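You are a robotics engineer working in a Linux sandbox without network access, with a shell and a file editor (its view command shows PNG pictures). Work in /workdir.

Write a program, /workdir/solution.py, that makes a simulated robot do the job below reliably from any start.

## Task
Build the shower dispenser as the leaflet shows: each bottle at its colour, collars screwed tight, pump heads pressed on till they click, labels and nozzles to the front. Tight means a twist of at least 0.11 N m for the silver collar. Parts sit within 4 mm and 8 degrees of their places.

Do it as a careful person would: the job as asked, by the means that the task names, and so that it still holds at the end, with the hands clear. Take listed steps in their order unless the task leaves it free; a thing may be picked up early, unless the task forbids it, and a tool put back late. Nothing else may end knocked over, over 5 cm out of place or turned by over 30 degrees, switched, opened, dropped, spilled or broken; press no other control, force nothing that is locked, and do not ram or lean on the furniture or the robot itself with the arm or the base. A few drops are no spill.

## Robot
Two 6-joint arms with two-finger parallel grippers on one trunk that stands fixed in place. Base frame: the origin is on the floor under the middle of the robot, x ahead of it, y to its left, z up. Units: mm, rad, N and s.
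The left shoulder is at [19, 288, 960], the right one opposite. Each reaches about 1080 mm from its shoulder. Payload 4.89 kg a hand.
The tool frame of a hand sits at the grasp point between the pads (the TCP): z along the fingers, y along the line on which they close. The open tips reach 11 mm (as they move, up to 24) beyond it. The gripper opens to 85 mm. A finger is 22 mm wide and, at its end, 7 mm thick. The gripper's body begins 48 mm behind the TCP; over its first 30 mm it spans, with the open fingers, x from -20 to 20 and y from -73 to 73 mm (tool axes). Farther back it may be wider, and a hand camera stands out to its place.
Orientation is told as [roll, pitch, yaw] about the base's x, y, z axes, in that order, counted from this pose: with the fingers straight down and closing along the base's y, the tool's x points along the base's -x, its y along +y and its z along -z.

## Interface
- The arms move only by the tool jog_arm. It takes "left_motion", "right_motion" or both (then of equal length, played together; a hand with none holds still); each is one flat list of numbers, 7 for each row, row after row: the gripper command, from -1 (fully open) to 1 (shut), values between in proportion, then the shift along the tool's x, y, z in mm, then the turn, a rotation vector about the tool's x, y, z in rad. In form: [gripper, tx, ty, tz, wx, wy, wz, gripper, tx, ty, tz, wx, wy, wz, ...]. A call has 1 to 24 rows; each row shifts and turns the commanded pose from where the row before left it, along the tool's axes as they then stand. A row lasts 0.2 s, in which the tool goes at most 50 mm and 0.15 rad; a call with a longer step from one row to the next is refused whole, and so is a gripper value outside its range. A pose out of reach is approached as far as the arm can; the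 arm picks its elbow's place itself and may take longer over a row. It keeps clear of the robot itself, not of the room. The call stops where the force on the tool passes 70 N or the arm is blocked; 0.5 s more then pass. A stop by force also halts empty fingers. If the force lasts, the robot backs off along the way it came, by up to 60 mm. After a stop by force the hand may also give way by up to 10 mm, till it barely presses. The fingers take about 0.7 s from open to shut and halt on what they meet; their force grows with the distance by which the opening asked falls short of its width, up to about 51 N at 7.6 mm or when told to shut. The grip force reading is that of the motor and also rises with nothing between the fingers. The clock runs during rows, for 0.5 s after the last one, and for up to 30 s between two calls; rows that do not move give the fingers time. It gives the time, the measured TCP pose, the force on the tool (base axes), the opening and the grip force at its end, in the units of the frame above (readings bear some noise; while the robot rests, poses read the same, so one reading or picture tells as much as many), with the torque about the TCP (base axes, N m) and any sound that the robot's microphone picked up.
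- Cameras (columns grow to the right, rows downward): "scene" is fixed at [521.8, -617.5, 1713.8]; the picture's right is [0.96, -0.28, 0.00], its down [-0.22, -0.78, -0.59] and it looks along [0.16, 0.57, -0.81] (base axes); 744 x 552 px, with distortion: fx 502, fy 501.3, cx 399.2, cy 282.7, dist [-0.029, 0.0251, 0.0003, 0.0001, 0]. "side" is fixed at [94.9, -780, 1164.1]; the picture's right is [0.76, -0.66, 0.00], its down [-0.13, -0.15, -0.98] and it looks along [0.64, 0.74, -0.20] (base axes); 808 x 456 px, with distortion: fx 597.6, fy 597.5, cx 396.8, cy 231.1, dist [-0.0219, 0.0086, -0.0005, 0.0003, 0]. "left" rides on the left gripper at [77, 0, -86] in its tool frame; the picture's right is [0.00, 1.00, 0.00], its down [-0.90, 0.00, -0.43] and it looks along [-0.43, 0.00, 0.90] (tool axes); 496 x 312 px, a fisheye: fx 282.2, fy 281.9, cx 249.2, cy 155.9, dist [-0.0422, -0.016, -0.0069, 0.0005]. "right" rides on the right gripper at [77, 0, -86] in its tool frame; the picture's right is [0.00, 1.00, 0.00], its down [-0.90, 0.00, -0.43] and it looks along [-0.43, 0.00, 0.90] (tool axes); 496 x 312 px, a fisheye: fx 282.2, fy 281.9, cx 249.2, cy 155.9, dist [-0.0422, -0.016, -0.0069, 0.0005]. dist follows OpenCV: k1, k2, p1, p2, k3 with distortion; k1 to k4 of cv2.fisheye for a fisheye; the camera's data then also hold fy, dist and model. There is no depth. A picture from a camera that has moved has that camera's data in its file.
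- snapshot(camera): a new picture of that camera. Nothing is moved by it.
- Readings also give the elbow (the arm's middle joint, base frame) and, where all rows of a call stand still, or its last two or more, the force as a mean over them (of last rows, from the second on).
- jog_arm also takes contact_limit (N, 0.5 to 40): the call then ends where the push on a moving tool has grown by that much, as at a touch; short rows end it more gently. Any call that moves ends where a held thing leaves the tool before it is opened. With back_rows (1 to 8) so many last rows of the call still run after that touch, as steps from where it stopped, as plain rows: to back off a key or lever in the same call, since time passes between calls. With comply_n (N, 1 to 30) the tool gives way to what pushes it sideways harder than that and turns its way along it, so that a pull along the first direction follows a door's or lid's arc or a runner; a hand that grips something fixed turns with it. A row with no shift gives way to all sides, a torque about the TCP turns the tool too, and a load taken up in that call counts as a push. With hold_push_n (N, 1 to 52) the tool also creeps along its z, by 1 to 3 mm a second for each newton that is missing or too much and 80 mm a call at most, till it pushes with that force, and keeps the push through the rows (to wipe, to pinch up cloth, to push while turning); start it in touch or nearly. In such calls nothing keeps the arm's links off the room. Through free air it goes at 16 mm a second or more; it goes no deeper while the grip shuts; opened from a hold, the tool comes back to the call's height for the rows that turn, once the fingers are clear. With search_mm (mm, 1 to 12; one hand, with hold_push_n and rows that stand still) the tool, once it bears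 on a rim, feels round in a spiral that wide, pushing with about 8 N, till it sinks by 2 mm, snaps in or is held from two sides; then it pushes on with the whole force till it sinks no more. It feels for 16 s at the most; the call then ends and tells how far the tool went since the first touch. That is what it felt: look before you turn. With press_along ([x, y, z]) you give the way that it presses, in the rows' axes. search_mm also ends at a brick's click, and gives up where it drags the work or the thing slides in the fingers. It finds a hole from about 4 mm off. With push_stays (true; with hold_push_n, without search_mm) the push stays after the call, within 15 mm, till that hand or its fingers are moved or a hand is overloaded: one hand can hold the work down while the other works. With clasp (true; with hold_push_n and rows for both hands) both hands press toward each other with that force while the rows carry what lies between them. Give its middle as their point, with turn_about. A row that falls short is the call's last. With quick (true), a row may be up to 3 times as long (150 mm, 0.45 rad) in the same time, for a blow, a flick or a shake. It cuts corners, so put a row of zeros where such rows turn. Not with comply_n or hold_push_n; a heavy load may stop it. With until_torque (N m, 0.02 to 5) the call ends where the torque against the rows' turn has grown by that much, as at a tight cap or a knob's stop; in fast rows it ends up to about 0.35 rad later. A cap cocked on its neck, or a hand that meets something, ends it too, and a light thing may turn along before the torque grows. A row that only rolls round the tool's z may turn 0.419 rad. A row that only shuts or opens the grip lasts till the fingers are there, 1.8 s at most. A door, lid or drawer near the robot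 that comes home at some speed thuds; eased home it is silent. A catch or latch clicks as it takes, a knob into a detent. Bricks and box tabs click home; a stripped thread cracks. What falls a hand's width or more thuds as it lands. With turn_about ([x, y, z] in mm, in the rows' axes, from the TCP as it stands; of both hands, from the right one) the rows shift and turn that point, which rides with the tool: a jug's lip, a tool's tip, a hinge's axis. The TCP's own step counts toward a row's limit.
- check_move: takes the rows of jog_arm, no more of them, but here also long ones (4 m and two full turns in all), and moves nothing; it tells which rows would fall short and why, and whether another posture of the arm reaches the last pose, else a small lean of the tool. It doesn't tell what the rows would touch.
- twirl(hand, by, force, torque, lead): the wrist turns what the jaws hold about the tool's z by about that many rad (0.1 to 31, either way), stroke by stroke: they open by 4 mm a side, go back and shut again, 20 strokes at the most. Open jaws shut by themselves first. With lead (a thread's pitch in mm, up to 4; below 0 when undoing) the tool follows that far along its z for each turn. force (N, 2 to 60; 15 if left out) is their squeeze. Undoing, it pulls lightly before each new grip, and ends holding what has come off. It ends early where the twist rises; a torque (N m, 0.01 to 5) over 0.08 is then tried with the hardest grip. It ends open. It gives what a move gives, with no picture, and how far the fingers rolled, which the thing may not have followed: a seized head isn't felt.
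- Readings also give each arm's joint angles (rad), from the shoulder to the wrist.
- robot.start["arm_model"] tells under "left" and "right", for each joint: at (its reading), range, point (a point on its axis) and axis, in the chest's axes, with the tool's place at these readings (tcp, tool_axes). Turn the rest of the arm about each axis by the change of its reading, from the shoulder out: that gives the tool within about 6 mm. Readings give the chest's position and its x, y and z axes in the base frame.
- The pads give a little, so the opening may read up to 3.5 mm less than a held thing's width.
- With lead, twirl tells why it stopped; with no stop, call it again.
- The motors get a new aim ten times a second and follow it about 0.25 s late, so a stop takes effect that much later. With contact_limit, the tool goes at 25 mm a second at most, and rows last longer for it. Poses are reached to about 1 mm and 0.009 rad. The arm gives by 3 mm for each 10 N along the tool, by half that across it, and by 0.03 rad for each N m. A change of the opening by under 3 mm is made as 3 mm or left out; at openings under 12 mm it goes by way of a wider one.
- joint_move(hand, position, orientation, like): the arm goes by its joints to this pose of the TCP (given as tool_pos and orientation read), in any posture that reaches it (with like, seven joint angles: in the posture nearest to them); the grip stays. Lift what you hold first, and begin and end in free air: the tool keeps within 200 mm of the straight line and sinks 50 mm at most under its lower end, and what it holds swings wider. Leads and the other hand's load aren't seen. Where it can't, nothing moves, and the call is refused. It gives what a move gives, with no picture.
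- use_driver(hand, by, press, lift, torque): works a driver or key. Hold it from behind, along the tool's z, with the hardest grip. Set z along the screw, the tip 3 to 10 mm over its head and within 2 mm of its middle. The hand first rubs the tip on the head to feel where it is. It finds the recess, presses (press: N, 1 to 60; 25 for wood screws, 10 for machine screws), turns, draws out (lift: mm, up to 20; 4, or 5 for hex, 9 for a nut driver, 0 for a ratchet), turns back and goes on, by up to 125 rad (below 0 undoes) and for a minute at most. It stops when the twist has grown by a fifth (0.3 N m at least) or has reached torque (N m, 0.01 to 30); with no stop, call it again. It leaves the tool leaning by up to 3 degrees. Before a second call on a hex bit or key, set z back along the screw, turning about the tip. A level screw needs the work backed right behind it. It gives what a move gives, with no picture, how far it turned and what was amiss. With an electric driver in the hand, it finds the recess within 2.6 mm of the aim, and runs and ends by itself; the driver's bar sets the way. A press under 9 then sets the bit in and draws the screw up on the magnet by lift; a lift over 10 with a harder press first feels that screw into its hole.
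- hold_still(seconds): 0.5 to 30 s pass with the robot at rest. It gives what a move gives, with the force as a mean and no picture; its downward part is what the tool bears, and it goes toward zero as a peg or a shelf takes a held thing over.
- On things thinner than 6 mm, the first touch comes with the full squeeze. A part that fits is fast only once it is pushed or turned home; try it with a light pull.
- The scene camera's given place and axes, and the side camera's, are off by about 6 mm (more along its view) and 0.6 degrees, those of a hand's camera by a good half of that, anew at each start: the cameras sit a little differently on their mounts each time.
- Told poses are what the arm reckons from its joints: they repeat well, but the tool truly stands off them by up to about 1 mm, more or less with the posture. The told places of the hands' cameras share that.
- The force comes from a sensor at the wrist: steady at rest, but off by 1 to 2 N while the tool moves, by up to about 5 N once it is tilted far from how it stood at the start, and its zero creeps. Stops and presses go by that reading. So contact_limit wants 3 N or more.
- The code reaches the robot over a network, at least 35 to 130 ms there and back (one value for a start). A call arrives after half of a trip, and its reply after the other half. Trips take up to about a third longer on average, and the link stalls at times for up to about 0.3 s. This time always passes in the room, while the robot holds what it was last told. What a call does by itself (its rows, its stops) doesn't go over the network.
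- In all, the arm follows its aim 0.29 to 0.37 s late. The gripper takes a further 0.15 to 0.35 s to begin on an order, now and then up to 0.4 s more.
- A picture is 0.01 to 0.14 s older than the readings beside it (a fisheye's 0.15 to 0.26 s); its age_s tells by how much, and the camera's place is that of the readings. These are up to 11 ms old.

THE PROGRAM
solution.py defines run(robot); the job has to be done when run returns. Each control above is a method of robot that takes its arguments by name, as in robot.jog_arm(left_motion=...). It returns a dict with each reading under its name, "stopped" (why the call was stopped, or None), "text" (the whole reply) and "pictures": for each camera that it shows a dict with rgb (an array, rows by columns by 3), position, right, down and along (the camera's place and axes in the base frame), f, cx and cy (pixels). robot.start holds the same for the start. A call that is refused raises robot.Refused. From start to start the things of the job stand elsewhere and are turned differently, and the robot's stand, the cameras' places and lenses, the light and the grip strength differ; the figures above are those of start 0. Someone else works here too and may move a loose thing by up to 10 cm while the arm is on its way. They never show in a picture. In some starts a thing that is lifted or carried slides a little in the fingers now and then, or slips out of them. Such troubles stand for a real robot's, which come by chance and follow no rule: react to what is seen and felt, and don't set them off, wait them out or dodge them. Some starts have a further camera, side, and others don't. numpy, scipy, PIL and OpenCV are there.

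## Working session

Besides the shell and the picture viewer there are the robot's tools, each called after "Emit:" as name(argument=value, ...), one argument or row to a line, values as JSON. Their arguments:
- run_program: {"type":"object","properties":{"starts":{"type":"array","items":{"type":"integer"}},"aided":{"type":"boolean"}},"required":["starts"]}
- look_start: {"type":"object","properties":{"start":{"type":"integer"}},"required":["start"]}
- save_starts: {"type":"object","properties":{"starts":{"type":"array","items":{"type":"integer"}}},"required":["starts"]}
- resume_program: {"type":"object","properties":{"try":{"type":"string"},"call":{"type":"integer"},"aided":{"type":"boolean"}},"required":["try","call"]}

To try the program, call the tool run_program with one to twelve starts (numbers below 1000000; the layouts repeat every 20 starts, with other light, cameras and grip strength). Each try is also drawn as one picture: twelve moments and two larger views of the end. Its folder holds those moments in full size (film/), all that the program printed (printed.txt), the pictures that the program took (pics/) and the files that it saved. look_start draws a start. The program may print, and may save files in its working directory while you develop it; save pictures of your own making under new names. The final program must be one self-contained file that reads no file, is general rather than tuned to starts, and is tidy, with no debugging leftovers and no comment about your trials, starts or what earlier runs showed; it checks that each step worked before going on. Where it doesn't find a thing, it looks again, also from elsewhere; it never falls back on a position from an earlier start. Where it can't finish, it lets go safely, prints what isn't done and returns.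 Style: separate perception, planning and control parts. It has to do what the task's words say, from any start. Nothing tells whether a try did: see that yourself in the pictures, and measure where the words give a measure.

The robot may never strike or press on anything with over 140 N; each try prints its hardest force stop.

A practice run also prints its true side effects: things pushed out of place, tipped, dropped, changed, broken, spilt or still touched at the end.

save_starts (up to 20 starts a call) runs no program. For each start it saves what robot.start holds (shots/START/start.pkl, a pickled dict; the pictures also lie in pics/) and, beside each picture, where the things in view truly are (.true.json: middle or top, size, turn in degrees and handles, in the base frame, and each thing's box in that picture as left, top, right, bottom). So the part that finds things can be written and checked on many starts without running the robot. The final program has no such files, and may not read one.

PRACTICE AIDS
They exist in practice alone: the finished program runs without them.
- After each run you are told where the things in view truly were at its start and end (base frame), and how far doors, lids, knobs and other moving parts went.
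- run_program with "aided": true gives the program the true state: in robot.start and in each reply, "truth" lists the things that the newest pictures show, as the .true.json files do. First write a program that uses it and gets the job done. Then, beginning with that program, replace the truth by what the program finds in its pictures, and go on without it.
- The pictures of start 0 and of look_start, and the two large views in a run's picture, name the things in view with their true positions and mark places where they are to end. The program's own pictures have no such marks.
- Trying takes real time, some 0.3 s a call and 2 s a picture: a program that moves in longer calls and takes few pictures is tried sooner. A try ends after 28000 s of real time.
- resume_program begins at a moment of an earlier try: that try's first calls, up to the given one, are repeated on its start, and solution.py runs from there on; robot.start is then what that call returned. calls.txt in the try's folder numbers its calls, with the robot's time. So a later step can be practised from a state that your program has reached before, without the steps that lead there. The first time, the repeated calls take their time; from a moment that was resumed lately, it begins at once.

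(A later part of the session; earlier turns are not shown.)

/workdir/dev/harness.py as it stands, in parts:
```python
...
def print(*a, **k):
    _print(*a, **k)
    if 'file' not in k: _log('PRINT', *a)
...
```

Emit:
run_program(
  starts=[202,203,204,205,206,207,208,209,210,211],
)

```text
start 202: the program ran to its end; ended at 772 s after 384 calls; force stops 0; side effects: none; picture: runs/036_start202/film.png
truly, at the start (base frame, mm): dispenser caddy middle [642.0, 84.0, 857.0], turned -92.0 degrees; green shampoo bottle middle [679.0, 279.0, 899.0], turned -84.0 degrees; white pump middle [705.0, -139.0, 906.0], turned -92.0 degrees; purple conditioner bottle middle [668.0, 456.0, 899.0], turned -40.0 degrees; white pump middle [702.0, -219.0, 906.0], turned -92.0 degrees; orange body wash bottle middle [670.0, 358.0, 899.0], turned -84.0 degrees; white pump middle [699.0, -299.0, 906.0], turned -92.0 degrees; black lock plate middle [580.0, 348.0, 857.0], turned -84.0 degrees; silver collar middle [648.0, -137.0, 855.0], turned -92.0 degrees; black pump head middle [588.0, -135.0, 856.0], turned -2.0 degrees; silver collar middle [645.0, -216.0, 855.0], turned -92.0 degrees; black pump head middle [592.0, -221.0, 856.0], turned -84.0 degrees; silver collar middle [642.0, -296.0, 855.0], turned -92.0 degrees; black pump head middle [582.0, -295.0, 856.0], turned -2.0 degrees; pump board middle [640.0, -216.0, 878.0], turned -92.0 degrees; bottle board middle [630.0, 354.0, 846.0], turned -84.0 degrees
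truly, at the end (base frame, mm): dispenser caddy middle [615.0, 68.0, 857.0], turned -90.0 degrees; green shampoo bottle middle [615.0, 128.0, 901.0], turned -93.0 degrees; white pump middle [615.0, 128.0, 921.0], turned -81.0 degrees; purple conditioner bottle middle [615.0, 68.0, 901.0], turned -93.0 degrees; white pump middle [614.0, 68.0, 921.0], turned -95.0 degrees; orange body wash bottle middle [615.0, 8.0, 901.0], turned -93.0 degrees; white pump middle [614.0, 8.0, 921.0], turned -94.0 degrees; black lock plate middle [616.0, 68.0, 935.0], turned -90.0 degrees; silver collar middle [615.0, 128.0, 950.0], turned -98.0 degrees; black pump head middle [604.0, 128.0, 978.0], turned -89.0 degrees; silver collar middle [615.0, 68.0, 950.0], turned -97.0 degrees; black pump head middle [603.0, 68.0, 978.0], turned -89.0 degrees; silver collar middle [615.0, 8.0, 950.0], turned -90.0 degrees; black pump head middle [603.0, 8.0, 978.0], turned -90.0 degrees; bottle board middle [630.0, 354.0, 846.0], turned -84.0 degrees
truly, parts that move: wax pot's bail turns from 0 (shut) to 180 (open) degrees: -0 at the start, -0 to -0 on the way, -0 at the end; make-up drawer slides from 0 (shut) to 360 (open) mm: 0 at the start, 0 to 0 on the way, 0 at the end; UV steriliser start button slides from 0 (shut) to 2 (open) mm: -0 at the start, -0 to -0 on the way, -0 at the end; UV steriliser lid turns from 0 (shut) to 105 (open) degrees: -0 at the start, -0 to -0 on the way, -0 at the end; heated roller set switch turns from 0 (shut) to 14 (open) degrees: -0 at the start, -0 to -0 on the way, -0 at the end; steamer nozzle turns from 0 (shut) to 30 (open) degrees: -0 at the start, -0 to -0 on the way, -0 at the end; nail drawer slides from 0 (shut) to 360 (open) mm: 0 at the start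, 0 to 0 on the way, 0 at the end
The dispenser is built.

start 203: the program ran to its end; ended at 770 s after 380 calls; force stops 0; side effects: none; picture: runs/036_start203/film.png
truly, at the start (base frame, mm): dispenser caddy middle [652.0, 107.0, 857.0], turned -114.0 degrees; green shampoo bottle middle [680.0, 323.0, 899.0], turned -91.0 degrees; white pump middle [697.0, -75.0, 906.0], turned -90.0 degrees; purple conditioner bottle middle [682.0, 483.0, 899.0], turned -91.0 degrees; white pump middle [697.0, -155.0, 906.0], turned -90.0 degrees; orange body wash bottle middle [681.0, 403.0, 899.0], turned -91.0 degrees; white pump middle [697.0, -235.0, 906.0], turned -90.0 degrees; black lock plate middle [591.0, 404.0, 857.0], turned -91.0 degrees; silver collar middle [640.0, -75.0, 855.0], turned -90.0 degrees; black pump head middle [580.0, -76.0, 856.0], turned 0.0 degrees; silver collar middle [640.0, -155.0, 855.0], turned -90.0 degrees; black pump head middle [580.0, -156.0, 856.0], turned 0.0 degrees; silver collar middle [640.0, -235.0, 855.0], turned -90.0 degrees; black pump head middle [580.0, -236.0, 856.0], turned 0.0 degrees; pump board middle [635.0, -155.0, 878.0], turned -90.0 degrees; bottle board middle [641.0, 404.0, 846.0], turned -91.0 degrees
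truly, at the end (base frame, mm): dispenser caddy middle [613.0, 117.0, 857.0], turned -90.0 degrees; green shampoo bottle middle [613.0, 176.0, 901.0], turned -90.0 degrees; white pump middle [613.0, 175.0, 921.0], turned -100.0 degrees; purple conditioner bottle middle [613.0, 117.0, 901.0], turned -93.0 degrees; white pump middle [612.0, 116.0, 921.0], turned -92.0 degrees; orange body wash bottle middle [612.0, 57.0, 901.0], turned -93.0 degrees; white pump middle [612.0, 56.0, 921.0], turned -63.0 degrees; black lock plate middle [612.0, 117.0, 935.0], turned -90.0 degrees; silver collar middle [613.0, 176.0, 950.0], turned -85.0 degrees; black pump head middle [601.0, 175.0, 978.0], turned -89.0 degrees; silver collar middle [613.0, 117.0, 950.0], turned -90.0 degrees; black pump head middle [601.0, 116.0, 978.0], turned -90.0 degrees; silver collar middle [612.0, 57.0, 950.0], turned -93.0 degrees; black pump head middle [601.0, 56.0, 978.0], turned -90.0 degrees; bottle board middle [641.0, 404.0, 846.0], turned -91.0 degrees
truly, parts that move: wax pot's bail turns from 0 (shut) to 180 (open) degrees: -0 at the start, -0 to -0 on the way, -0 at the end; UV steriliser start button slides from 0 (shut) to 2 (open) mm: -0 at the start, -0 to -0 on the way, -0 at the end; UV steriliser lid turns from 0 (shut) to 105 (open) degrees: -0 at the start, -0 to -0 on the way, -0 at the end; nail drawer slides from 0 (shut) to 360 (open) mm: 0 at the start, 0 to 0 on the way, 0 at the end
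The dispenser is built.

start 204: the program ran to its end; ended at 766 s after 384 calls; force stops 0; side effects: none; picture: runs/036_start204/film.png
truly, at the start (base frame, mm): dispenser caddy middle [669.0, -34.0, 857.0], turned -60.0 degrees; green shampoo bottle middle [728.0, 189.0, 899.0], turned -82.0 degrees; white pump middle [761.0, -226.0, 906.0], turned -91.0 degrees; purple conditioner bottle middle [705.0, 348.0, 899.0], turned -82.0 degrees; white pump middle [759.0, -306.0, 906.0], turned -91.0 degrees; orange body wash bottle middle [731.0, 274.0, 899.0], turned 175.0 degrees; white pump middle [758.0, -386.0, 906.0], turned -91.0 degrees; black lock plate middle [627.0, 256.0, 857.0], turned -82.0 degrees; silver collar middle [704.0, -225.0, 855.0], turned -91.0 degrees; black pump head middle [644.0, -225.0, 856.0], turned -1.0 degrees; silver collar middle [703.0, -305.0, 855.0], turned -91.0 degrees; black pump head middle [642.0, -305.0, 856.0], turned -1.0 degrees; silver collar middle [701.0, -385.0, 855.0], turned -91.0 degrees; black pump head middle [641.0, -385.0, 856.0], turned -1.0 degrees; pump board middle [698.0, -305.0, 878.0], turned -91.0 degrees; bottle board middle [677.0, 263.0, 846.0], turned -82.0 degrees
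truly, at the end (base frame, mm): dispenser caddy middle [668.0, -20.0, 857.0], turned -90.0 degrees; green shampoo bottle middle [668.0, 40.0, 901.0], turned -92.0 degrees; white pump middle [668.0, 39.0, 921.0], turned -107.0 degrees; purple conditioner bottle middle [668.0, -20.0, 901.0], turned -93.0 degrees; white pump middle [669.0, -20.0, 921.0], turned -101.0 degrees; orange body wash bottle middle [668.0, -80.0, 901.0], turned -92.0 degrees; white pump middle [668.0, -80.0, 921.0], turned -89.0 degrees; black lock plate middle [668.0, -19.0, 935.0], turned -90.0 degrees; silver collar middle [668.0, 40.0, 950.0], turned -92.0 degrees; black pump head middle [656.0, 39.0, 978.0], turned -89.0 degrees; silver collar middle [668.0, -20.0, 950.0], turned -100.0 degrees; black pump head middle [657.0, -20.0, 978.0], turned -89.0 degrees; silver collar middle [668.0, -80.0, 950.0], turned -91.0 degrees; black pump head middle [656.0, -80.0, 978.0], turned -89.0 degrees; pump board middle [698.0, -305.0, 878.0], turned -91.0 degrees
truly, parts that move: wax pot's bail turns from 0 (shut) to 180 (open) degrees: -0 at the start, -0 to -0 on the way, -0 at the end; make-up drawer slides from 0 (shut) to 360 (open) mm: 0 at the start, 0 to 0 on the way, 0 at the end; UV steriliser start button slides from 0 (shut) to 2 (open) mm: -0 at the start, -0 to -0 on the way, -0 at the end; steamer nozzle turns from 0 (shut) to 30 (open) degrees: -0 at the start, -0 to -0 on the way, -0 at the end; nail drawer slides from 0 (shut) to 360 (open) mm: 0 at the start, 0 to 0 on the way, 0 at the end
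The dispenser is built.

start 205: the program ran to its end; ended at 791 s after 381 calls; force stops 0; side effects: none; picture: runs/036_start205/film.png
truly, at the start (base frame, mm): dispenser caddy middle [578.0, 23.0, 857.0], turned -76.0 degrees; green shampoo bottle middle [628.0, 208.0, 899.0], turned -85.0 degrees; white pump middle [643.0, -182.0, 906.0], turned -87.0 degrees; purple conditioner bottle middle [614.0, 367.0, 899.0], turned -85.0 degrees; white pump middle [646.0, -262.0, 906.0], turned -87.0 degrees; orange body wash bottle middle [621.0, 287.0, 899.0], turned -85.0 degrees; white pump middle [650.0, -342.0, 906.0], turned -87.0 degrees; black lock plate middle [531.0, 280.0, 857.0], turned -85.0 degrees; silver collar middle [586.0, -185.0, 855.0], turned -87.0 degrees; black pump head middle [526.0, -189.0, 856.0], turned 3.0 degrees; silver collar middle [590.0, -265.0, 855.0], turned -87.0 degrees; black pump head middle [510.0, -264.0, 856.0], turned -31.0 degrees; silver collar middle [593.0, -345.0, 855.0], turned -87.0 degrees; black pump head middle [533.0, -348.0, 856.0], turned 3.0 degrees; wax pot's bail middle [775.0, -430.0, 899.0], turned to -0.0 degrees (shut 0.0, open 180.0); pump board middle [585.0, -265.0, 878.0], turned -87.0 degrees
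truly, at the end (base frame, mm): dispenser caddy middle [562.0, 9.0, 857.0], turned -90.0 degrees; green shampoo bottle middle [563.0, 70.0, 901.0], turned -93.0 degrees; white pump middle [563.0, 70.0, 921.0], turned -93.0 degrees; purple conditioner bottle middle [563.0, 10.0, 901.0], turned -93.0 degrees; white pump middle [562.0, 9.0, 921.0], turned -91.0 degrees; orange body wash bottle middle [562.0, -50.0, 901.0], turned -90.0 degrees; white pump middle [563.0, -50.0, 921.0], turned -88.0 degrees; black lock plate middle [562.0, 11.0, 935.0], turned -90.0 degrees; silver collar middle [563.0, 70.0, 950.0], turned -85.0 degrees; black pump head middle [552.0, 70.0, 978.0], turned -90.0 degrees; silver collar middle [563.0, 10.0, 950.0], turned -89.0 degrees; black pump head middle [551.0, -50.0, 978.0], turned -90.0 degrees; silver collar middle [562.0, -50.0, 950.0], turned -87.0 degrees; black pump head middle [551.0, 9.0, 978.0], turned -90.0 degrees; bottle board middle [581.0, 284.0, 846.0], turned -85.0 degrees; pump board middle [582.0, -265.0, 878.0], turned -88.0 degrees
truly, parts that move: wax pot's bail turns from 0 (shut) to 180 (open) degrees: -0 at the start, -0 to -0 on the way, -0 at the end; UV steriliser start button slides from 0 (shut) to 2 (open) mm: -0 at the start, -0 to -0 on the way, -0 at the end; nail drawer slides from 0 (shut) to 360 (open) mm: 0 at the start, 0 to 0 on the way, 0 at the end
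The dispenser is built.

start 206: the program ran to its end; ended at 784 s after 380 calls; force stops 0; side effects: none; picture: runs/036_start206/film.png
truly, at the start (base frame, mm): dispenser caddy middle [634.0, 29.0, 857.0], turned 35.0 degrees; green shampoo bottle middle [689.0, 219.0, 899.0], turned -91.0 degrees; white pump middle [695.0, -164.0, 906.0], turned -94.0 degrees; purple conditioner bottle middle [691.0, 379.0, 899.0], turned -91.0 degrees; white pump middle [689.0, -244.0, 906.0], turned -94.0 degrees; orange body wash bottle middle [690.0, 299.0, 899.0], turned -91.0 degrees; white pump middle [683.0, -324.0, 906.0], turned -94.0 degrees; black lock plate middle [600.0, 300.0, 857.0], turned -91.0 degrees; silver collar middle [638.0, -160.0, 855.0], turned -94.0 degrees; black pump head middle [578.0, -157.0, 856.0], turned -4.0 degrees; silver collar middle [632.0, -240.0, 855.0], turned -94.0 degrees; black pump head middle [572.0, -236.0, 856.0], turned -4.0 degrees; silver collar middle [626.0, -319.0, 855.0], turned -94.0 degrees; black pump head middle [566.0, -316.0, 856.0], turned -4.0 degrees; pump board middle [627.0, -239.0, 878.0], turned -94.0 degrees; bottle board middle [650.0, 299.0, 846.0], turned -91.0 degrees
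truly, at the end (base frame, mm): dispenser caddy middle [619.0, 30.0, 857.0], turned -90.0 degrees; green shampoo bottle middle [620.0, 91.0, 901.0], turned -90.0 degrees; white pump middle [620.0, 91.0, 921.0], turned -89.0 degrees; purple conditioner bottle middle [619.0, 30.0, 901.0], turned -93.0 degrees; white pump middle [619.0, 30.0, 921.0], turned -98.0 degrees; orange body wash bottle middle [619.0, -30.0, 901.0], turned -93.0 degrees; white pump middle [619.0, -30.0, 921.0], turned -96.0 degrees; black lock plate middle [618.0, 31.0, 935.0], turned -90.0 degrees; silver collar middle [620.0, 91.0, 950.0], turned -93.0 degrees; black pump head middle [608.0, 91.0, 978.0], turned -90.0 degrees; silver collar middle [619.0, 30.0, 950.0], turned -100.0 degrees; black pump head middle [608.0, 30.0, 978.0], turned -89.0 degrees; silver collar middle [619.0, -30.0, 950.0], turned -94.0 degrees; black pump head middle [607.0, -30.0, 978.0], turned -89.0 degrees; bottle board middle [650.0, 299.0, 846.0], turned -91.0 degrees; pump board middle [627.0, -239.0, 878.0], turned -94.0 degrees
truly, parts that move: wax pot's bail turns from 0 (shut) to 180 (open) degrees: -0 at the start, -0 to -0 on the way, -0 at the end; make-up drawer slides from 0 (shut) to 360 (open) mm: 0 at the start, 0 to 0 on the way, 0 at the end; UV steriliser start button slides from 0 (shut) to 2 (open) mm: -0 at the start, -0 to -0 on the way, -0 at the end; UV steriliser lid turns from 0 (shut) to 105 (open) degrees: -0 at the start, -0 to -0 on the way, -0 at the end; nail drawer slides from 0 (shut) to 360 (open) mm: 0 at the start, 0 to 0 on the way, 0 at the end
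The dispenser is built.

start 207: the program ran to its end; ended at 770 s after 380 calls; force stops 0; side effects: none; picture: runs/036_start207/film.png
truly, at the start (base frame, mm): dispenser caddy middle [580.0, 24.0, 857.0], turned 26.0 degrees; green shampoo bottle middle [639.0, 226.0, 899.0], turned -93.0 degrees; white pump middle [647.0, -177.0, 906.0], turned -89.0 degrees; purple conditioner bottle middle [648.0, 386.0, 899.0], turned -93.0 degrees; white pump middle [648.0, -257.0, 906.0], turned -89.0 degrees; orange body wash bottle middle [644.0, 306.0, 899.0], turned -93.0 degrees; white pump middle [650.0, -336.0, 906.0], turned -89.0 degrees; black lock plate middle [554.0, 311.0, 857.0], turned -93.0 degrees; silver collar middle [590.0, -178.0, 855.0], turned -89.0 degrees; black pump head middle [530.0, -181.0, 856.0], turned 1.0 degrees; silver collar middle [591.0, -258.0, 855.0], turned -89.0 degrees; black pump head middle [532.0, -261.0, 856.0], turned 1.0 degrees; silver collar middle [593.0, -338.0, 855.0], turned -89.0 degrees; black pump head middle [533.0, -341.0, 856.0], turned 1.0 degrees; pump board middle [586.0, -258.0, 878.0], turned -89.0 degrees; wax pot's bail middle [775.0, -430.0, 899.0], turned to -0.0 degrees (shut 0.0, open 180.0)
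truly, at the end (base frame, mm): dispenser caddy middle [575.0, 25.0, 857.0], turned -91.0 degrees; green shampoo bottle middle [576.0, 86.0, 901.0], turned -92.0 degrees; white pump middle [575.0, 85.0, 921.0], turned -92.0 degrees; purple conditioner bottle middle [575.0, 25.0, 901.0], turned -92.0 degrees; white pump middle [575.0, 24.0, 921.0], turned -91.0 degrees; orange body wash bottle middle [575.0, -35.0, 901.0], turned -93.0 degrees; white pump middle [574.0, -35.0, 921.0], turned -100.0 degrees; black lock plate middle [574.0, 26.0, 935.0], turned -90.0 degrees; silver collar middle [576.0, 86.0, 950.0], turned -87.0 degrees; black pump head middle [564.0, 85.0, 978.0], turned -89.0 degrees; silver collar middle [575.0, 25.0, 950.0], turned -86.0 degrees; black pump head middle [564.0, 24.0, 978.0], turned -89.0 degrees; silver collar middle [575.0, -35.0, 950.0], turned -93.0 degrees; black pump head middle [563.0, -35.0, 978.0], turned -89.0 degrees; bottle board middle [604.0, 308.0, 846.0], turned -93.0 degrees; pump board middle [586.0, -258.0, 878.0], turned -89.0 degrees
truly, parts that move: wax pot's bail turns from 0 (shut) to 180 (open) degrees: -0 at the start, -0 to -0 on the way, -0 at the end; UV steriliser start button slides from 0 (shut) to 2 (open) mm: -0 at the start, -0 to -0 on the way, -0 at the end; make-up drawer slides from 0 (shut) to 360 (open) mm: 0 at the start, 0 to 0 on the way, 0 at the end; UV steriliser lid turns from 0 (shut) to 105 (open) degrees: -0 at the start, -0 to -0 on the way, -0 at the end; nail drawer slides from 0 (shut) to 360 (open) mm: 0 at the start, 0 to 0 on the way, 0 at the end
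The dispenser is built.

start 208: the program ran to its end; ended at 787 s after 391 calls; force stops 0; side effects: none; picture: runs/036_start208/film.png
truly, at the start (base frame, mm): dispenser caddy middle [638.0, -41.0, 857.0], turned -175.0 degrees; green shampoo bottle middle [691.0, 239.0, 899.0], turned -89.0 degrees; white pump middle [705.0, -160.0, 906.0], turned -87.0 degrees; purple conditioner bottle middle [680.0, 417.0, 899.0], turned -136.0 degrees; white pump middle [710.0, -240.0, 906.0], turned -87.0 degrees; orange body wash bottle middle [690.0, 319.0, 899.0], turned -89.0 degrees; white pump middle [715.0, -320.0, 906.0], turned -87.0 degrees; black lock plate middle [600.0, 318.0, 857.0], turned -89.0 degrees; silver collar middle [648.0, -164.0, 855.0], turned -87.0 degrees; black pump head middle [589.0, -168.0, 856.0], turned 3.0 degrees; silver collar middle [653.0, -244.0, 855.0], turned -87.0 degrees; black pump head middle [593.0, -248.0, 856.0], turned 3.0 degrees; silver collar middle [658.0, -323.0, 855.0], turned -87.0 degrees; black pump head middle [598.0, -328.0, 856.0], turned 3.0 degrees; pump board middle [648.0, -244.0, 878.0], turned -87.0 degrees; wax pot's bail middle [825.0, -430.0, 899.0], turned to -0.0 degrees (shut 0.0, open 180.0)
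truly, at the end (base frame, mm): dispenser caddy middle [630.0, 39.0, 857.0], turned -90.0 degrees; green shampoo bottle middle [630.0, 99.0, 901.0], turned -92.0 degrees; white pump middle [630.0, 99.0, 921.0], turned -90.0 degrees; purple conditioner bottle middle [630.0, 39.0, 901.0], turned -93.0 degrees; white pump middle [629.0, 39.0, 921.0], turned -105.0 degrees; orange body wash bottle middle [630.0, -21.0, 901.0], turned -92.0 degrees; white pump middle [629.0, -21.0, 921.0], turned -95.0 degrees; black lock plate middle [629.0, 39.0, 935.0], turned -90.0 degrees; silver collar middle [630.0, 99.0, 950.0], turned -85.0 degrees; black pump head middle [618.0, 99.0, 978.0], turned -88.0 degrees; silver collar middle [630.0, 39.0, 950.0], turned -87.0 degrees; black pump head middle [618.0, 39.0, 978.0], turned -87.0 degrees; silver collar middle [630.0, -21.0, 950.0], turned -84.0 degrees; black pump head middle [618.0, -22.0, 978.0], turned -88.0 degrees; bottle board middle [650.0, 318.0, 846.0], turned -89.0 degrees; pump board middle [648.0, -243.0, 878.0], turned -87.0 degrees
truly, parts that move: wax pot's bail turns from 0 (shut) to 180 (open) degrees: -0 at the start, -0 to -0 on the way, -0 at the end; make-up drawer slides from 0 (shut) to 360 (open) mm: 0 at the start, 0 to 0 on the way, 0 at the end; UV steriliser start button slides from 0 (shut) to 2 (open) mm: -0 at the start, -0 to -0 on the way, -0 at the end; UV steriliser lid turns from 0 (shut) to 105 (open) degrees: -0 at the start, -0 to -0 on the way, -0 at the end; steamer nozzle turns from 0 (shut) to 30 (open) degrees: -0 at the start, -0 to -0 on the way, -0 at the end; nail drawer slides from 0 (shut) to 360 (open) mm: 0 at the start, 0 to 0 on the way, 0 at the end
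The dispenser is built.

start 209: the program ran to its end; ended at 807 s after 395 calls; force stops 0; side effects: none; picture: runs/036_start209/film.png
truly, at the start (base frame, mm): dispenser caddy middle [688.0, -22.0, 857.0], turned 16.0 degrees; green shampoo bottle middle [733.0, 172.0, 899.0], turned -91.0 degrees; white pump middle [744.0, -190.0, 906.0], turned -86.0 degrees; purple conditioner bottle middle [725.0, 316.0, 899.0], turned 107.0 degrees; white pump middle [750.0, -270.0, 906.0], turned -86.0 degrees; orange body wash bottle middle [748.0, 245.0, 899.0], turned 114.0 degrees; white pump middle [756.0, -349.0, 906.0], turned -86.0 degrees; black lock plate middle [643.0, 253.0, 857.0], turned -91.0 degrees; silver collar middle [687.0, -194.0, 855.0], turned -86.0 degrees; black pump head middle [627.0, -200.0, 856.0], turned 4.0 degrees; silver collar middle [693.0, -274.0, 855.0], turned -86.0 degrees; black pump head middle [633.0, -279.0, 856.0], turned 4.0 degrees; silver collar middle [699.0, -354.0, 855.0], turned -86.0 degrees; black pump head middle [639.0, -359.0, 856.0], turned 4.0 degrees; pump board middle [688.0, -274.0, 878.0], turned -86.0 degrees; bottle board middle [693.0, 253.0, 846.0], turned -91.0 degrees
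truly, at the end (base frame, mm): dispenser caddy middle [671.0, -10.0, 857.0], turned -90.0 degrees; green shampoo bottle middle [671.0, 50.0, 901.0], turned -93.0 degrees; white pump middle [671.0, 50.0, 921.0], turned -84.0 degrees; purple conditioner bottle middle [671.0, -10.0, 901.0], turned -93.0 degrees; white pump middle [670.0, -10.0, 921.0], turned -74.0 degrees; orange body wash bottle middle [671.0, -70.0, 901.0], turned -93.0 degrees; white pump middle [670.0, -70.0, 921.0], turned -103.0 degrees; black lock plate middle [670.0, -9.0, 935.0], turned -90.0 degrees; silver collar middle [671.0, 50.0, 950.0], turned -85.0 degrees; black pump head middle [660.0, 50.0, 978.0], turned -90.0 degrees; silver collar middle [671.0, -10.0, 950.0], turned -83.0 degrees; black pump head middle [659.0, -10.0, 978.0], turned -89.0 degrees; silver collar middle [671.0, -70.0, 950.0], turned -86.0 degrees; black pump head middle [659.0, -70.0, 978.0], turned -90.0 degrees
truly, parts that move: wax pot's bail turns from 0 (shut) to 180 (open) degrees: -0 at the start, -0 to -0 on the way, -0 at the end; UV steriliser start button slides from 0 (shut) to 2 (open) mm: -0 at the start, -0 to -0 on the way, -0 at the end; UV steriliser lid turns from 0 (shut) to 105 (open) degrees: -0 at the start, -0 to -0 on the way, -0 at the end; steamer nozzle turns from 0 (shut) to 30 (open) degrees: -0 at the start, -0 to -0 on the way, -0 at the end; nail drawer slides from 0 (shut) to 360 (open) mm: 0 at the start, 0 to 0 on the way, 0 at the end
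The dispenser is built.

start 210: the program ran to its end; ended at 785 s after 390 calls; force stops 0; side effects: none; picture: runs/036_start210/film.png
truly, at the start (base frame, mm): dispenser caddy middle [595.0, 100.0, 857.0], turned 120.0 degrees; green shampoo bottle middle [636.0, 332.0, 899.0], turned -86.0 degrees; white pump middle [643.0, -81.0, 906.0], turned -88.0 degrees; purple conditioner bottle middle [625.0, 492.0, 899.0], turned -86.0 degrees; white pump middle [647.0, -161.0, 906.0], turned -88.0 degrees; orange body wash bottle middle [630.0, 412.0, 899.0], turned -86.0 degrees; white pump middle [650.0, -241.0, 906.0], turned -88.0 degrees; black lock plate middle [541.0, 406.0, 857.0], turned -86.0 degrees; silver collar middle [586.0, -83.0, 855.0], turned -88.0 degrees; black pump head middle [526.0, -87.0, 856.0], turned 2.0 degrees; silver collar middle [590.0, -163.0, 855.0], turned -88.0 degrees; black pump head middle [530.0, -167.0, 856.0], turned 2.0 degrees; silver collar middle [593.0, -243.0, 855.0], turned -88.0 degrees; black pump head middle [533.0, -247.0, 856.0], turned 2.0 degrees; wax pot's bail middle [775.0, -330.0, 899.0], turned to -0.0 degrees (shut 0.0, open 180.0); pump board middle [585.0, -163.0, 878.0], turned -88.0 degrees
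truly, at the end (base frame, mm): dispenser caddy middle [568.0, 124.0, 857.0], turned -90.0 degrees; green shampoo bottle middle [567.0, 184.0, 901.0], turned -91.0 degrees; white pump middle [567.0, 184.0, 921.0], turned -86.0 degrees; purple conditioner bottle middle [568.0, 124.0, 901.0], turned -92.0 degrees; white pump middle [568.0, 124.0, 921.0], turned -90.0 degrees; orange body wash bottle middle [568.0, 64.0, 901.0], turned -92.0 degrees; white pump middle [568.0, 63.0, 921.0], turned -94.0 degrees; black lock plate middle [567.0, 125.0, 935.0], turned -89.0 degrees; silver collar middle [567.0, 184.0, 950.0], turned -89.0 degrees; black pump head middle [555.0, 184.0, 978.0], turned -89.0 degrees; silver collar middle [568.0, 124.0, 950.0], turned -87.0 degrees; black pump head middle [557.0, 124.0, 978.0], turned -89.0 degrees; silver collar middle [568.0, 64.0, 950.0], turned -93.0 degrees; black pump head middle [556.0, 63.0, 978.0], turned -89.0 degrees; bottle board middle [590.0, 409.0, 846.0], turned -86.0 degrees; UV steriliser start button middle [744.0, 400.0, 868.0], slid to -0.0 (shut 0.0, open 2.0)
truly, parts that move: wax pot's bail turns from 0 (shut) to 180 (open) degrees: -0 at the start, -0 to -0 on the way, -0 at the end; UV steriliser start button slides from 0 (shut) to 2 (open) mm: -0 at the start, -0 to -0 on the way, -0 at the end; make-up drawer slides from 0 (shut) to 360 (open) mm: 0 at the start, 0 to 0 on the way, 0 at the end; UV steriliser lid turns from 0 (shut) to 105 (open) degrees: -0 at the start, -0 to -0 on the way, -0 at the end; nail drawer slides from 0 (shut) to 360 (open) mm: 0 at the start, 0 to 0 on the way, 0 at the end
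The dispenser is built.

start 211: the program ran to its end; ended at 1198 s after 551 calls; force stops 0; side effects: none; picture: runs/036_start211/film.png
truly, at the start (base frame, mm): dispenser caddy middle [641.0, 120.0, 857.0], turned 141.0 degrees; green shampoo bottle middle [674.0, 316.0, 899.0], turned -91.0 degrees; white pump middle [699.0, -52.0, 906.0], turned -88.0 degrees; purple conditioner bottle middle [675.0, 476.0, 899.0], turned -91.0 degrees; white pump middle [703.0, -132.0, 906.0], turned -88.0 degrees; orange body wash bottle middle [675.0, 396.0, 899.0], turned -91.0 degrees; white pump middle [706.0, -212.0, 906.0], turned -88.0 degrees; black lock plate middle [585.0, 396.0, 857.0], turned -91.0 degrees; silver collar middle [642.0, -55.0, 855.0], turned -88.0 degrees; black pump head middle [583.0, -58.0, 856.0], turned 2.0 degrees; silver collar middle [646.0, -135.0, 855.0], turned -88.0 degrees; black pump head middle [584.0, -120.0, 856.0], turned 14.0 degrees; silver collar middle [649.0, -214.0, 855.0], turned -88.0 degrees; black pump head middle [576.0, -215.0, 856.0], turned 167.0 degrees; pump board middle [641.0, -135.0, 878.0], turned -88.0 degrees; bottle board middle [635.0, 396.0, 846.0], turned -91.0 degrees
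truly, at the end (base frame, mm): dispenser caddy middle [608.0, 122.0, 857.0], turned -90.0 degrees; green shampoo bottle middle [607.0, 182.0, 901.0], turned -92.0 degrees; white pump middle [607.0, 182.0, 921.0], turned -88.0 degrees; purple conditioner bottle middle [608.0, 122.0, 901.0], turned -92.0 degrees; white pump middle [607.0, 122.0, 921.0], turned -91.0 degrees; orange body wash bottle middle [608.0, 62.0, 901.0], turned -91.0 degrees; white pump middle [608.0, 62.0, 921.0], turned -96.0 degrees; black lock plate middle [608.0, 122.0, 935.0], turned -89.0 degrees; silver collar middle [607.0, 182.0, 950.0], turned -86.0 degrees; black pump head middle [596.0, 182.0, 978.0], turned -89.0 degrees; silver collar middle [608.0, 122.0, 950.0], turned -88.0 degrees; black pump head middle [596.0, 122.0, 978.0], turned -89.0 degrees; silver collar middle [608.0, 62.0, 950.0], turned -85.0 degrees; black pump head middle [597.0, 62.0, 978.0], turned -89.0 degrees; bottle board middle [635.0, 396.0, 846.0], turned -91.0 degrees
truly, parts that move: wax pot's bail turns from 0 (shut) to 180 (open) degrees: -0 at the start, -0 to -0 on the way, -0 at the end; UV steriliser start button slides from 0 (shut) to 2 (open) mm: -0 at the start, -0 to -0 on the way, -0 at the end; steamer nozzle turns from 0 (shut) to 30 (open) degrees: -0 at the start, -0 to -0 on the way, -0 at the end; nail drawer slides from 0 (shut) to 360 (open) mm: 0 at the start, 0 to 0 on the way, 0 at the end
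Starting anew: the lock plate slipped out of the fingers.
Starting anew: the pump head slipped out of the fingers.
Setting the pump head down to take it anew.
Setting the pump head down to take it anew.
Setting the pump head down to take it anew.
Starting anew: the pump head slipped out of the fingers.
Setting the pump head down to take it anew.
Setting the pump head down to take it anew.
Starting anew: the pump head slipped out of the fingers.
Setting the pump head down to take it anew.
The dispenser is built.
```

View /workdir/runs/036_start211/film.png

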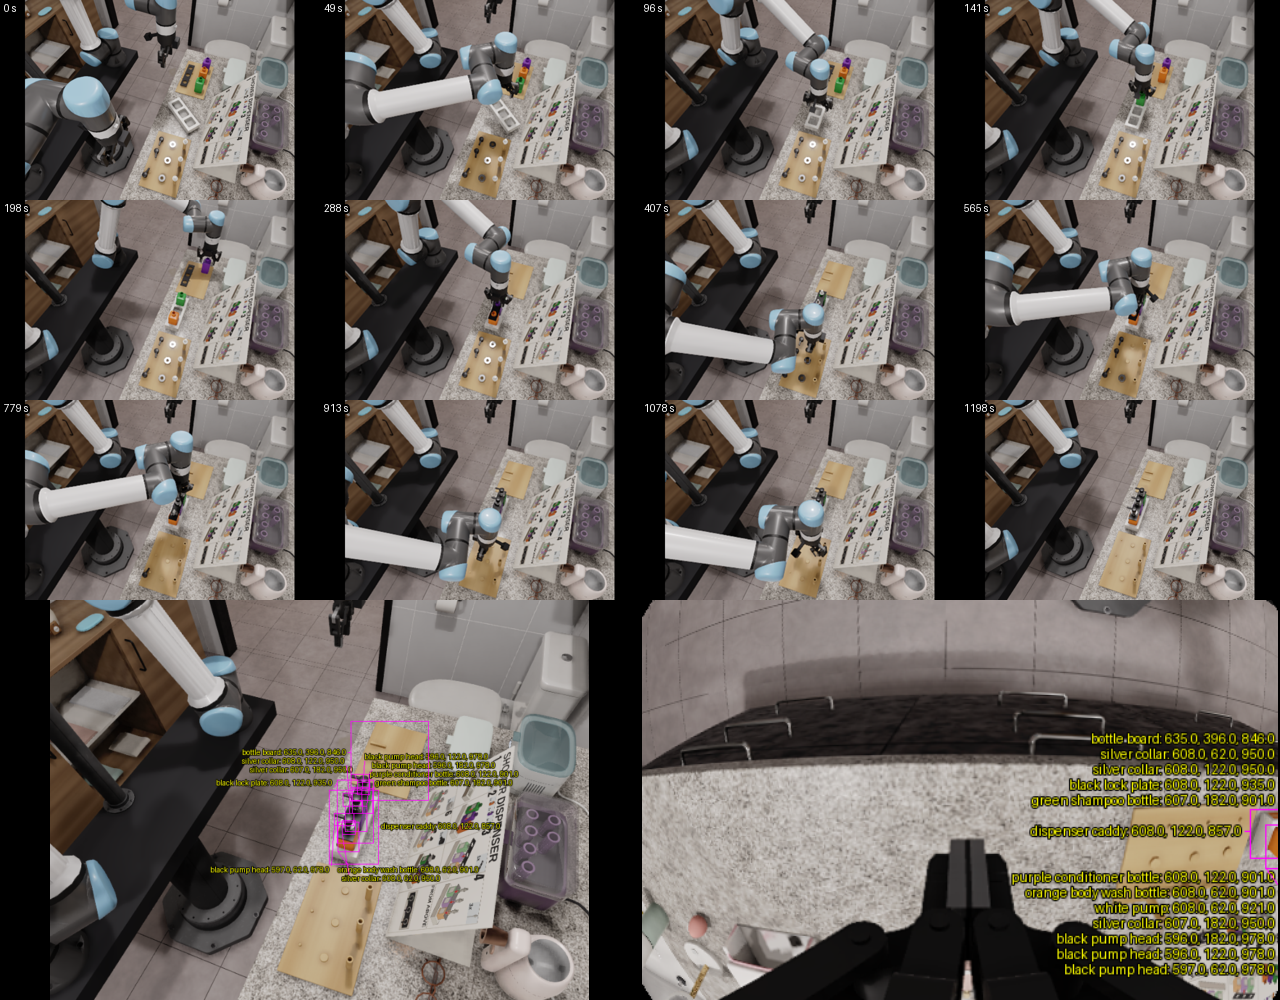

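```bash
cd /workdir; ls runs/036_start211/pics | wc -l; ls runs/036_start211/pics | tail -130 | tr '\n' ' ' | cut -c1-600; cat runs/036_start211/printed.txt
```

```text
254
225_right.json 225_right.png 228_right.json 228_right.png 265_right.json 265_right.png 268_right.json 268_right.png 272_right.json 272_right.png 306_right.json 306_right.png 309_right.json 309_right.png 313_right.json 313_right.png 347_right.json 347_right.png 350_right.json 350_right.png 353_right.json 353_right.png 379_right.json 379_right.png 383_right.json 383_right.png 386_right.json 386_right.png 390_right.json 390_right.png 417_right.json 417_right.png 420_right.json 420_right.png 423_right.json 423_right.png 428_right.json 428_right.png 430_right.json 430_right.png 432_right.json 432_r
Starting anew: the lock plate slipped out of the fingers.
Starting anew: the pump head slipped out of the fingers.
Setting the pump head down to take it anew.
Setting the pump head down to take it anew.
Setting the pump head down to take it anew.
Starting anew: the pump head slipped out of the fingers.
Setting the pump head down to take it anew.
Setting the pump head down to take it anew.
Starting anew: the pump head slipped out of the fingers.
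Setting the pump head down to take it anew.
The dispenser is built.
```

```bash
cd /workdir && python3 - <<'E'
import glob,cv2,numpy as np,json,os
fs=sorted(f for f in glob.glob('runs/036_start211/pics/*.png') if int(os.path.basename(f)[:3])>=417)
T={int(l.split()[0]):l.split()[1] for l in open('runs/036_start211/calls.txt') if l[0].isdigit()}
print(len(fs)); ims=[]
for f in fs:
    n=int(os.path.basename(f)[:3]); a=cv2.imread(f)[60:312,124:374]; a=cv2.resize(a,(190,190))
    cv2.putText(a,f'{n} {T[n]}',(3,13),0,.42,(0,255,255),1); ims.append(a)
while len(ims)%9: ims.append(ims[0]*0)
cv2.imwrite('v/m.png',np.vstack([np.hstack(ims[i:i+9]) for i in range(0,len(ims),9)]))
E
```

```text
50Traceback (most recent call last):
  File "<stdin>", line 7, in <module>
KeyError: 553
```

View /workdir/v/m.png

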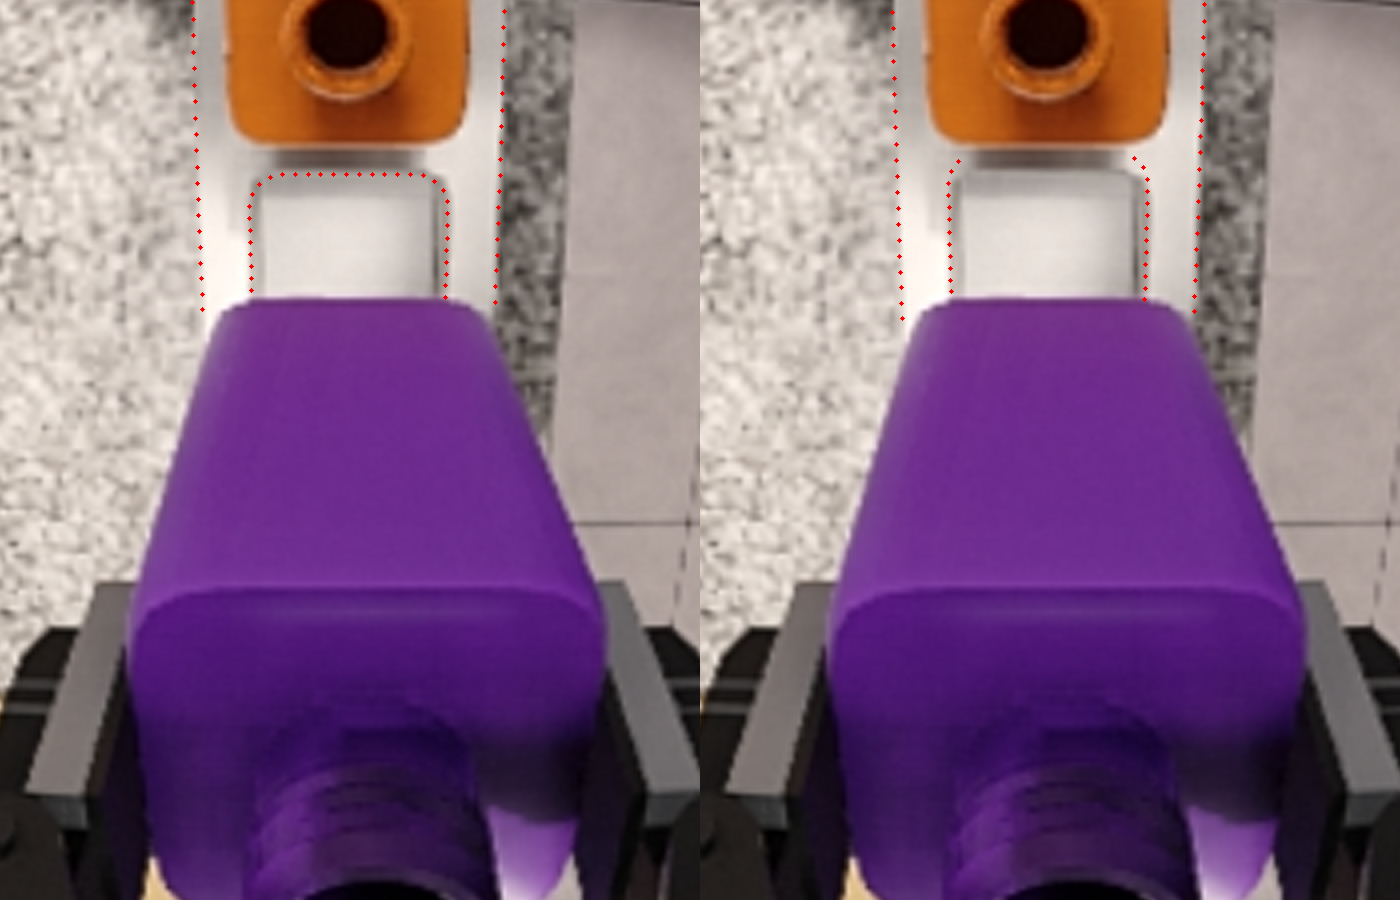

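```bash
cd /workdir && python3 - <<'E'
import glob,cv2,numpy as np,json,os
fs=sorted(f for f in glob.glob('runs/036_start211/pics/*.png') if int(os.path.basename(f)[:3])>=417)
ims=[]
for f in fs:
    n=int(os.path.basename(f)[:3]); a=cv2.imread(f)[60:312,124:374]; a=cv2.resize(a,(190,190))
    cv2.putText(a,f'{n}',(3,13),0,.45,(0,255,255),1); ims.append(a)
while len(ims)%9: ims.append(ims[0]*0)
cv2.imwrite('v/m.png',np.vstack([np.hstack(ims[i:i+9]) for i in range(0,len(ims),9)])); print('ok')
E
```

```text
ok
```

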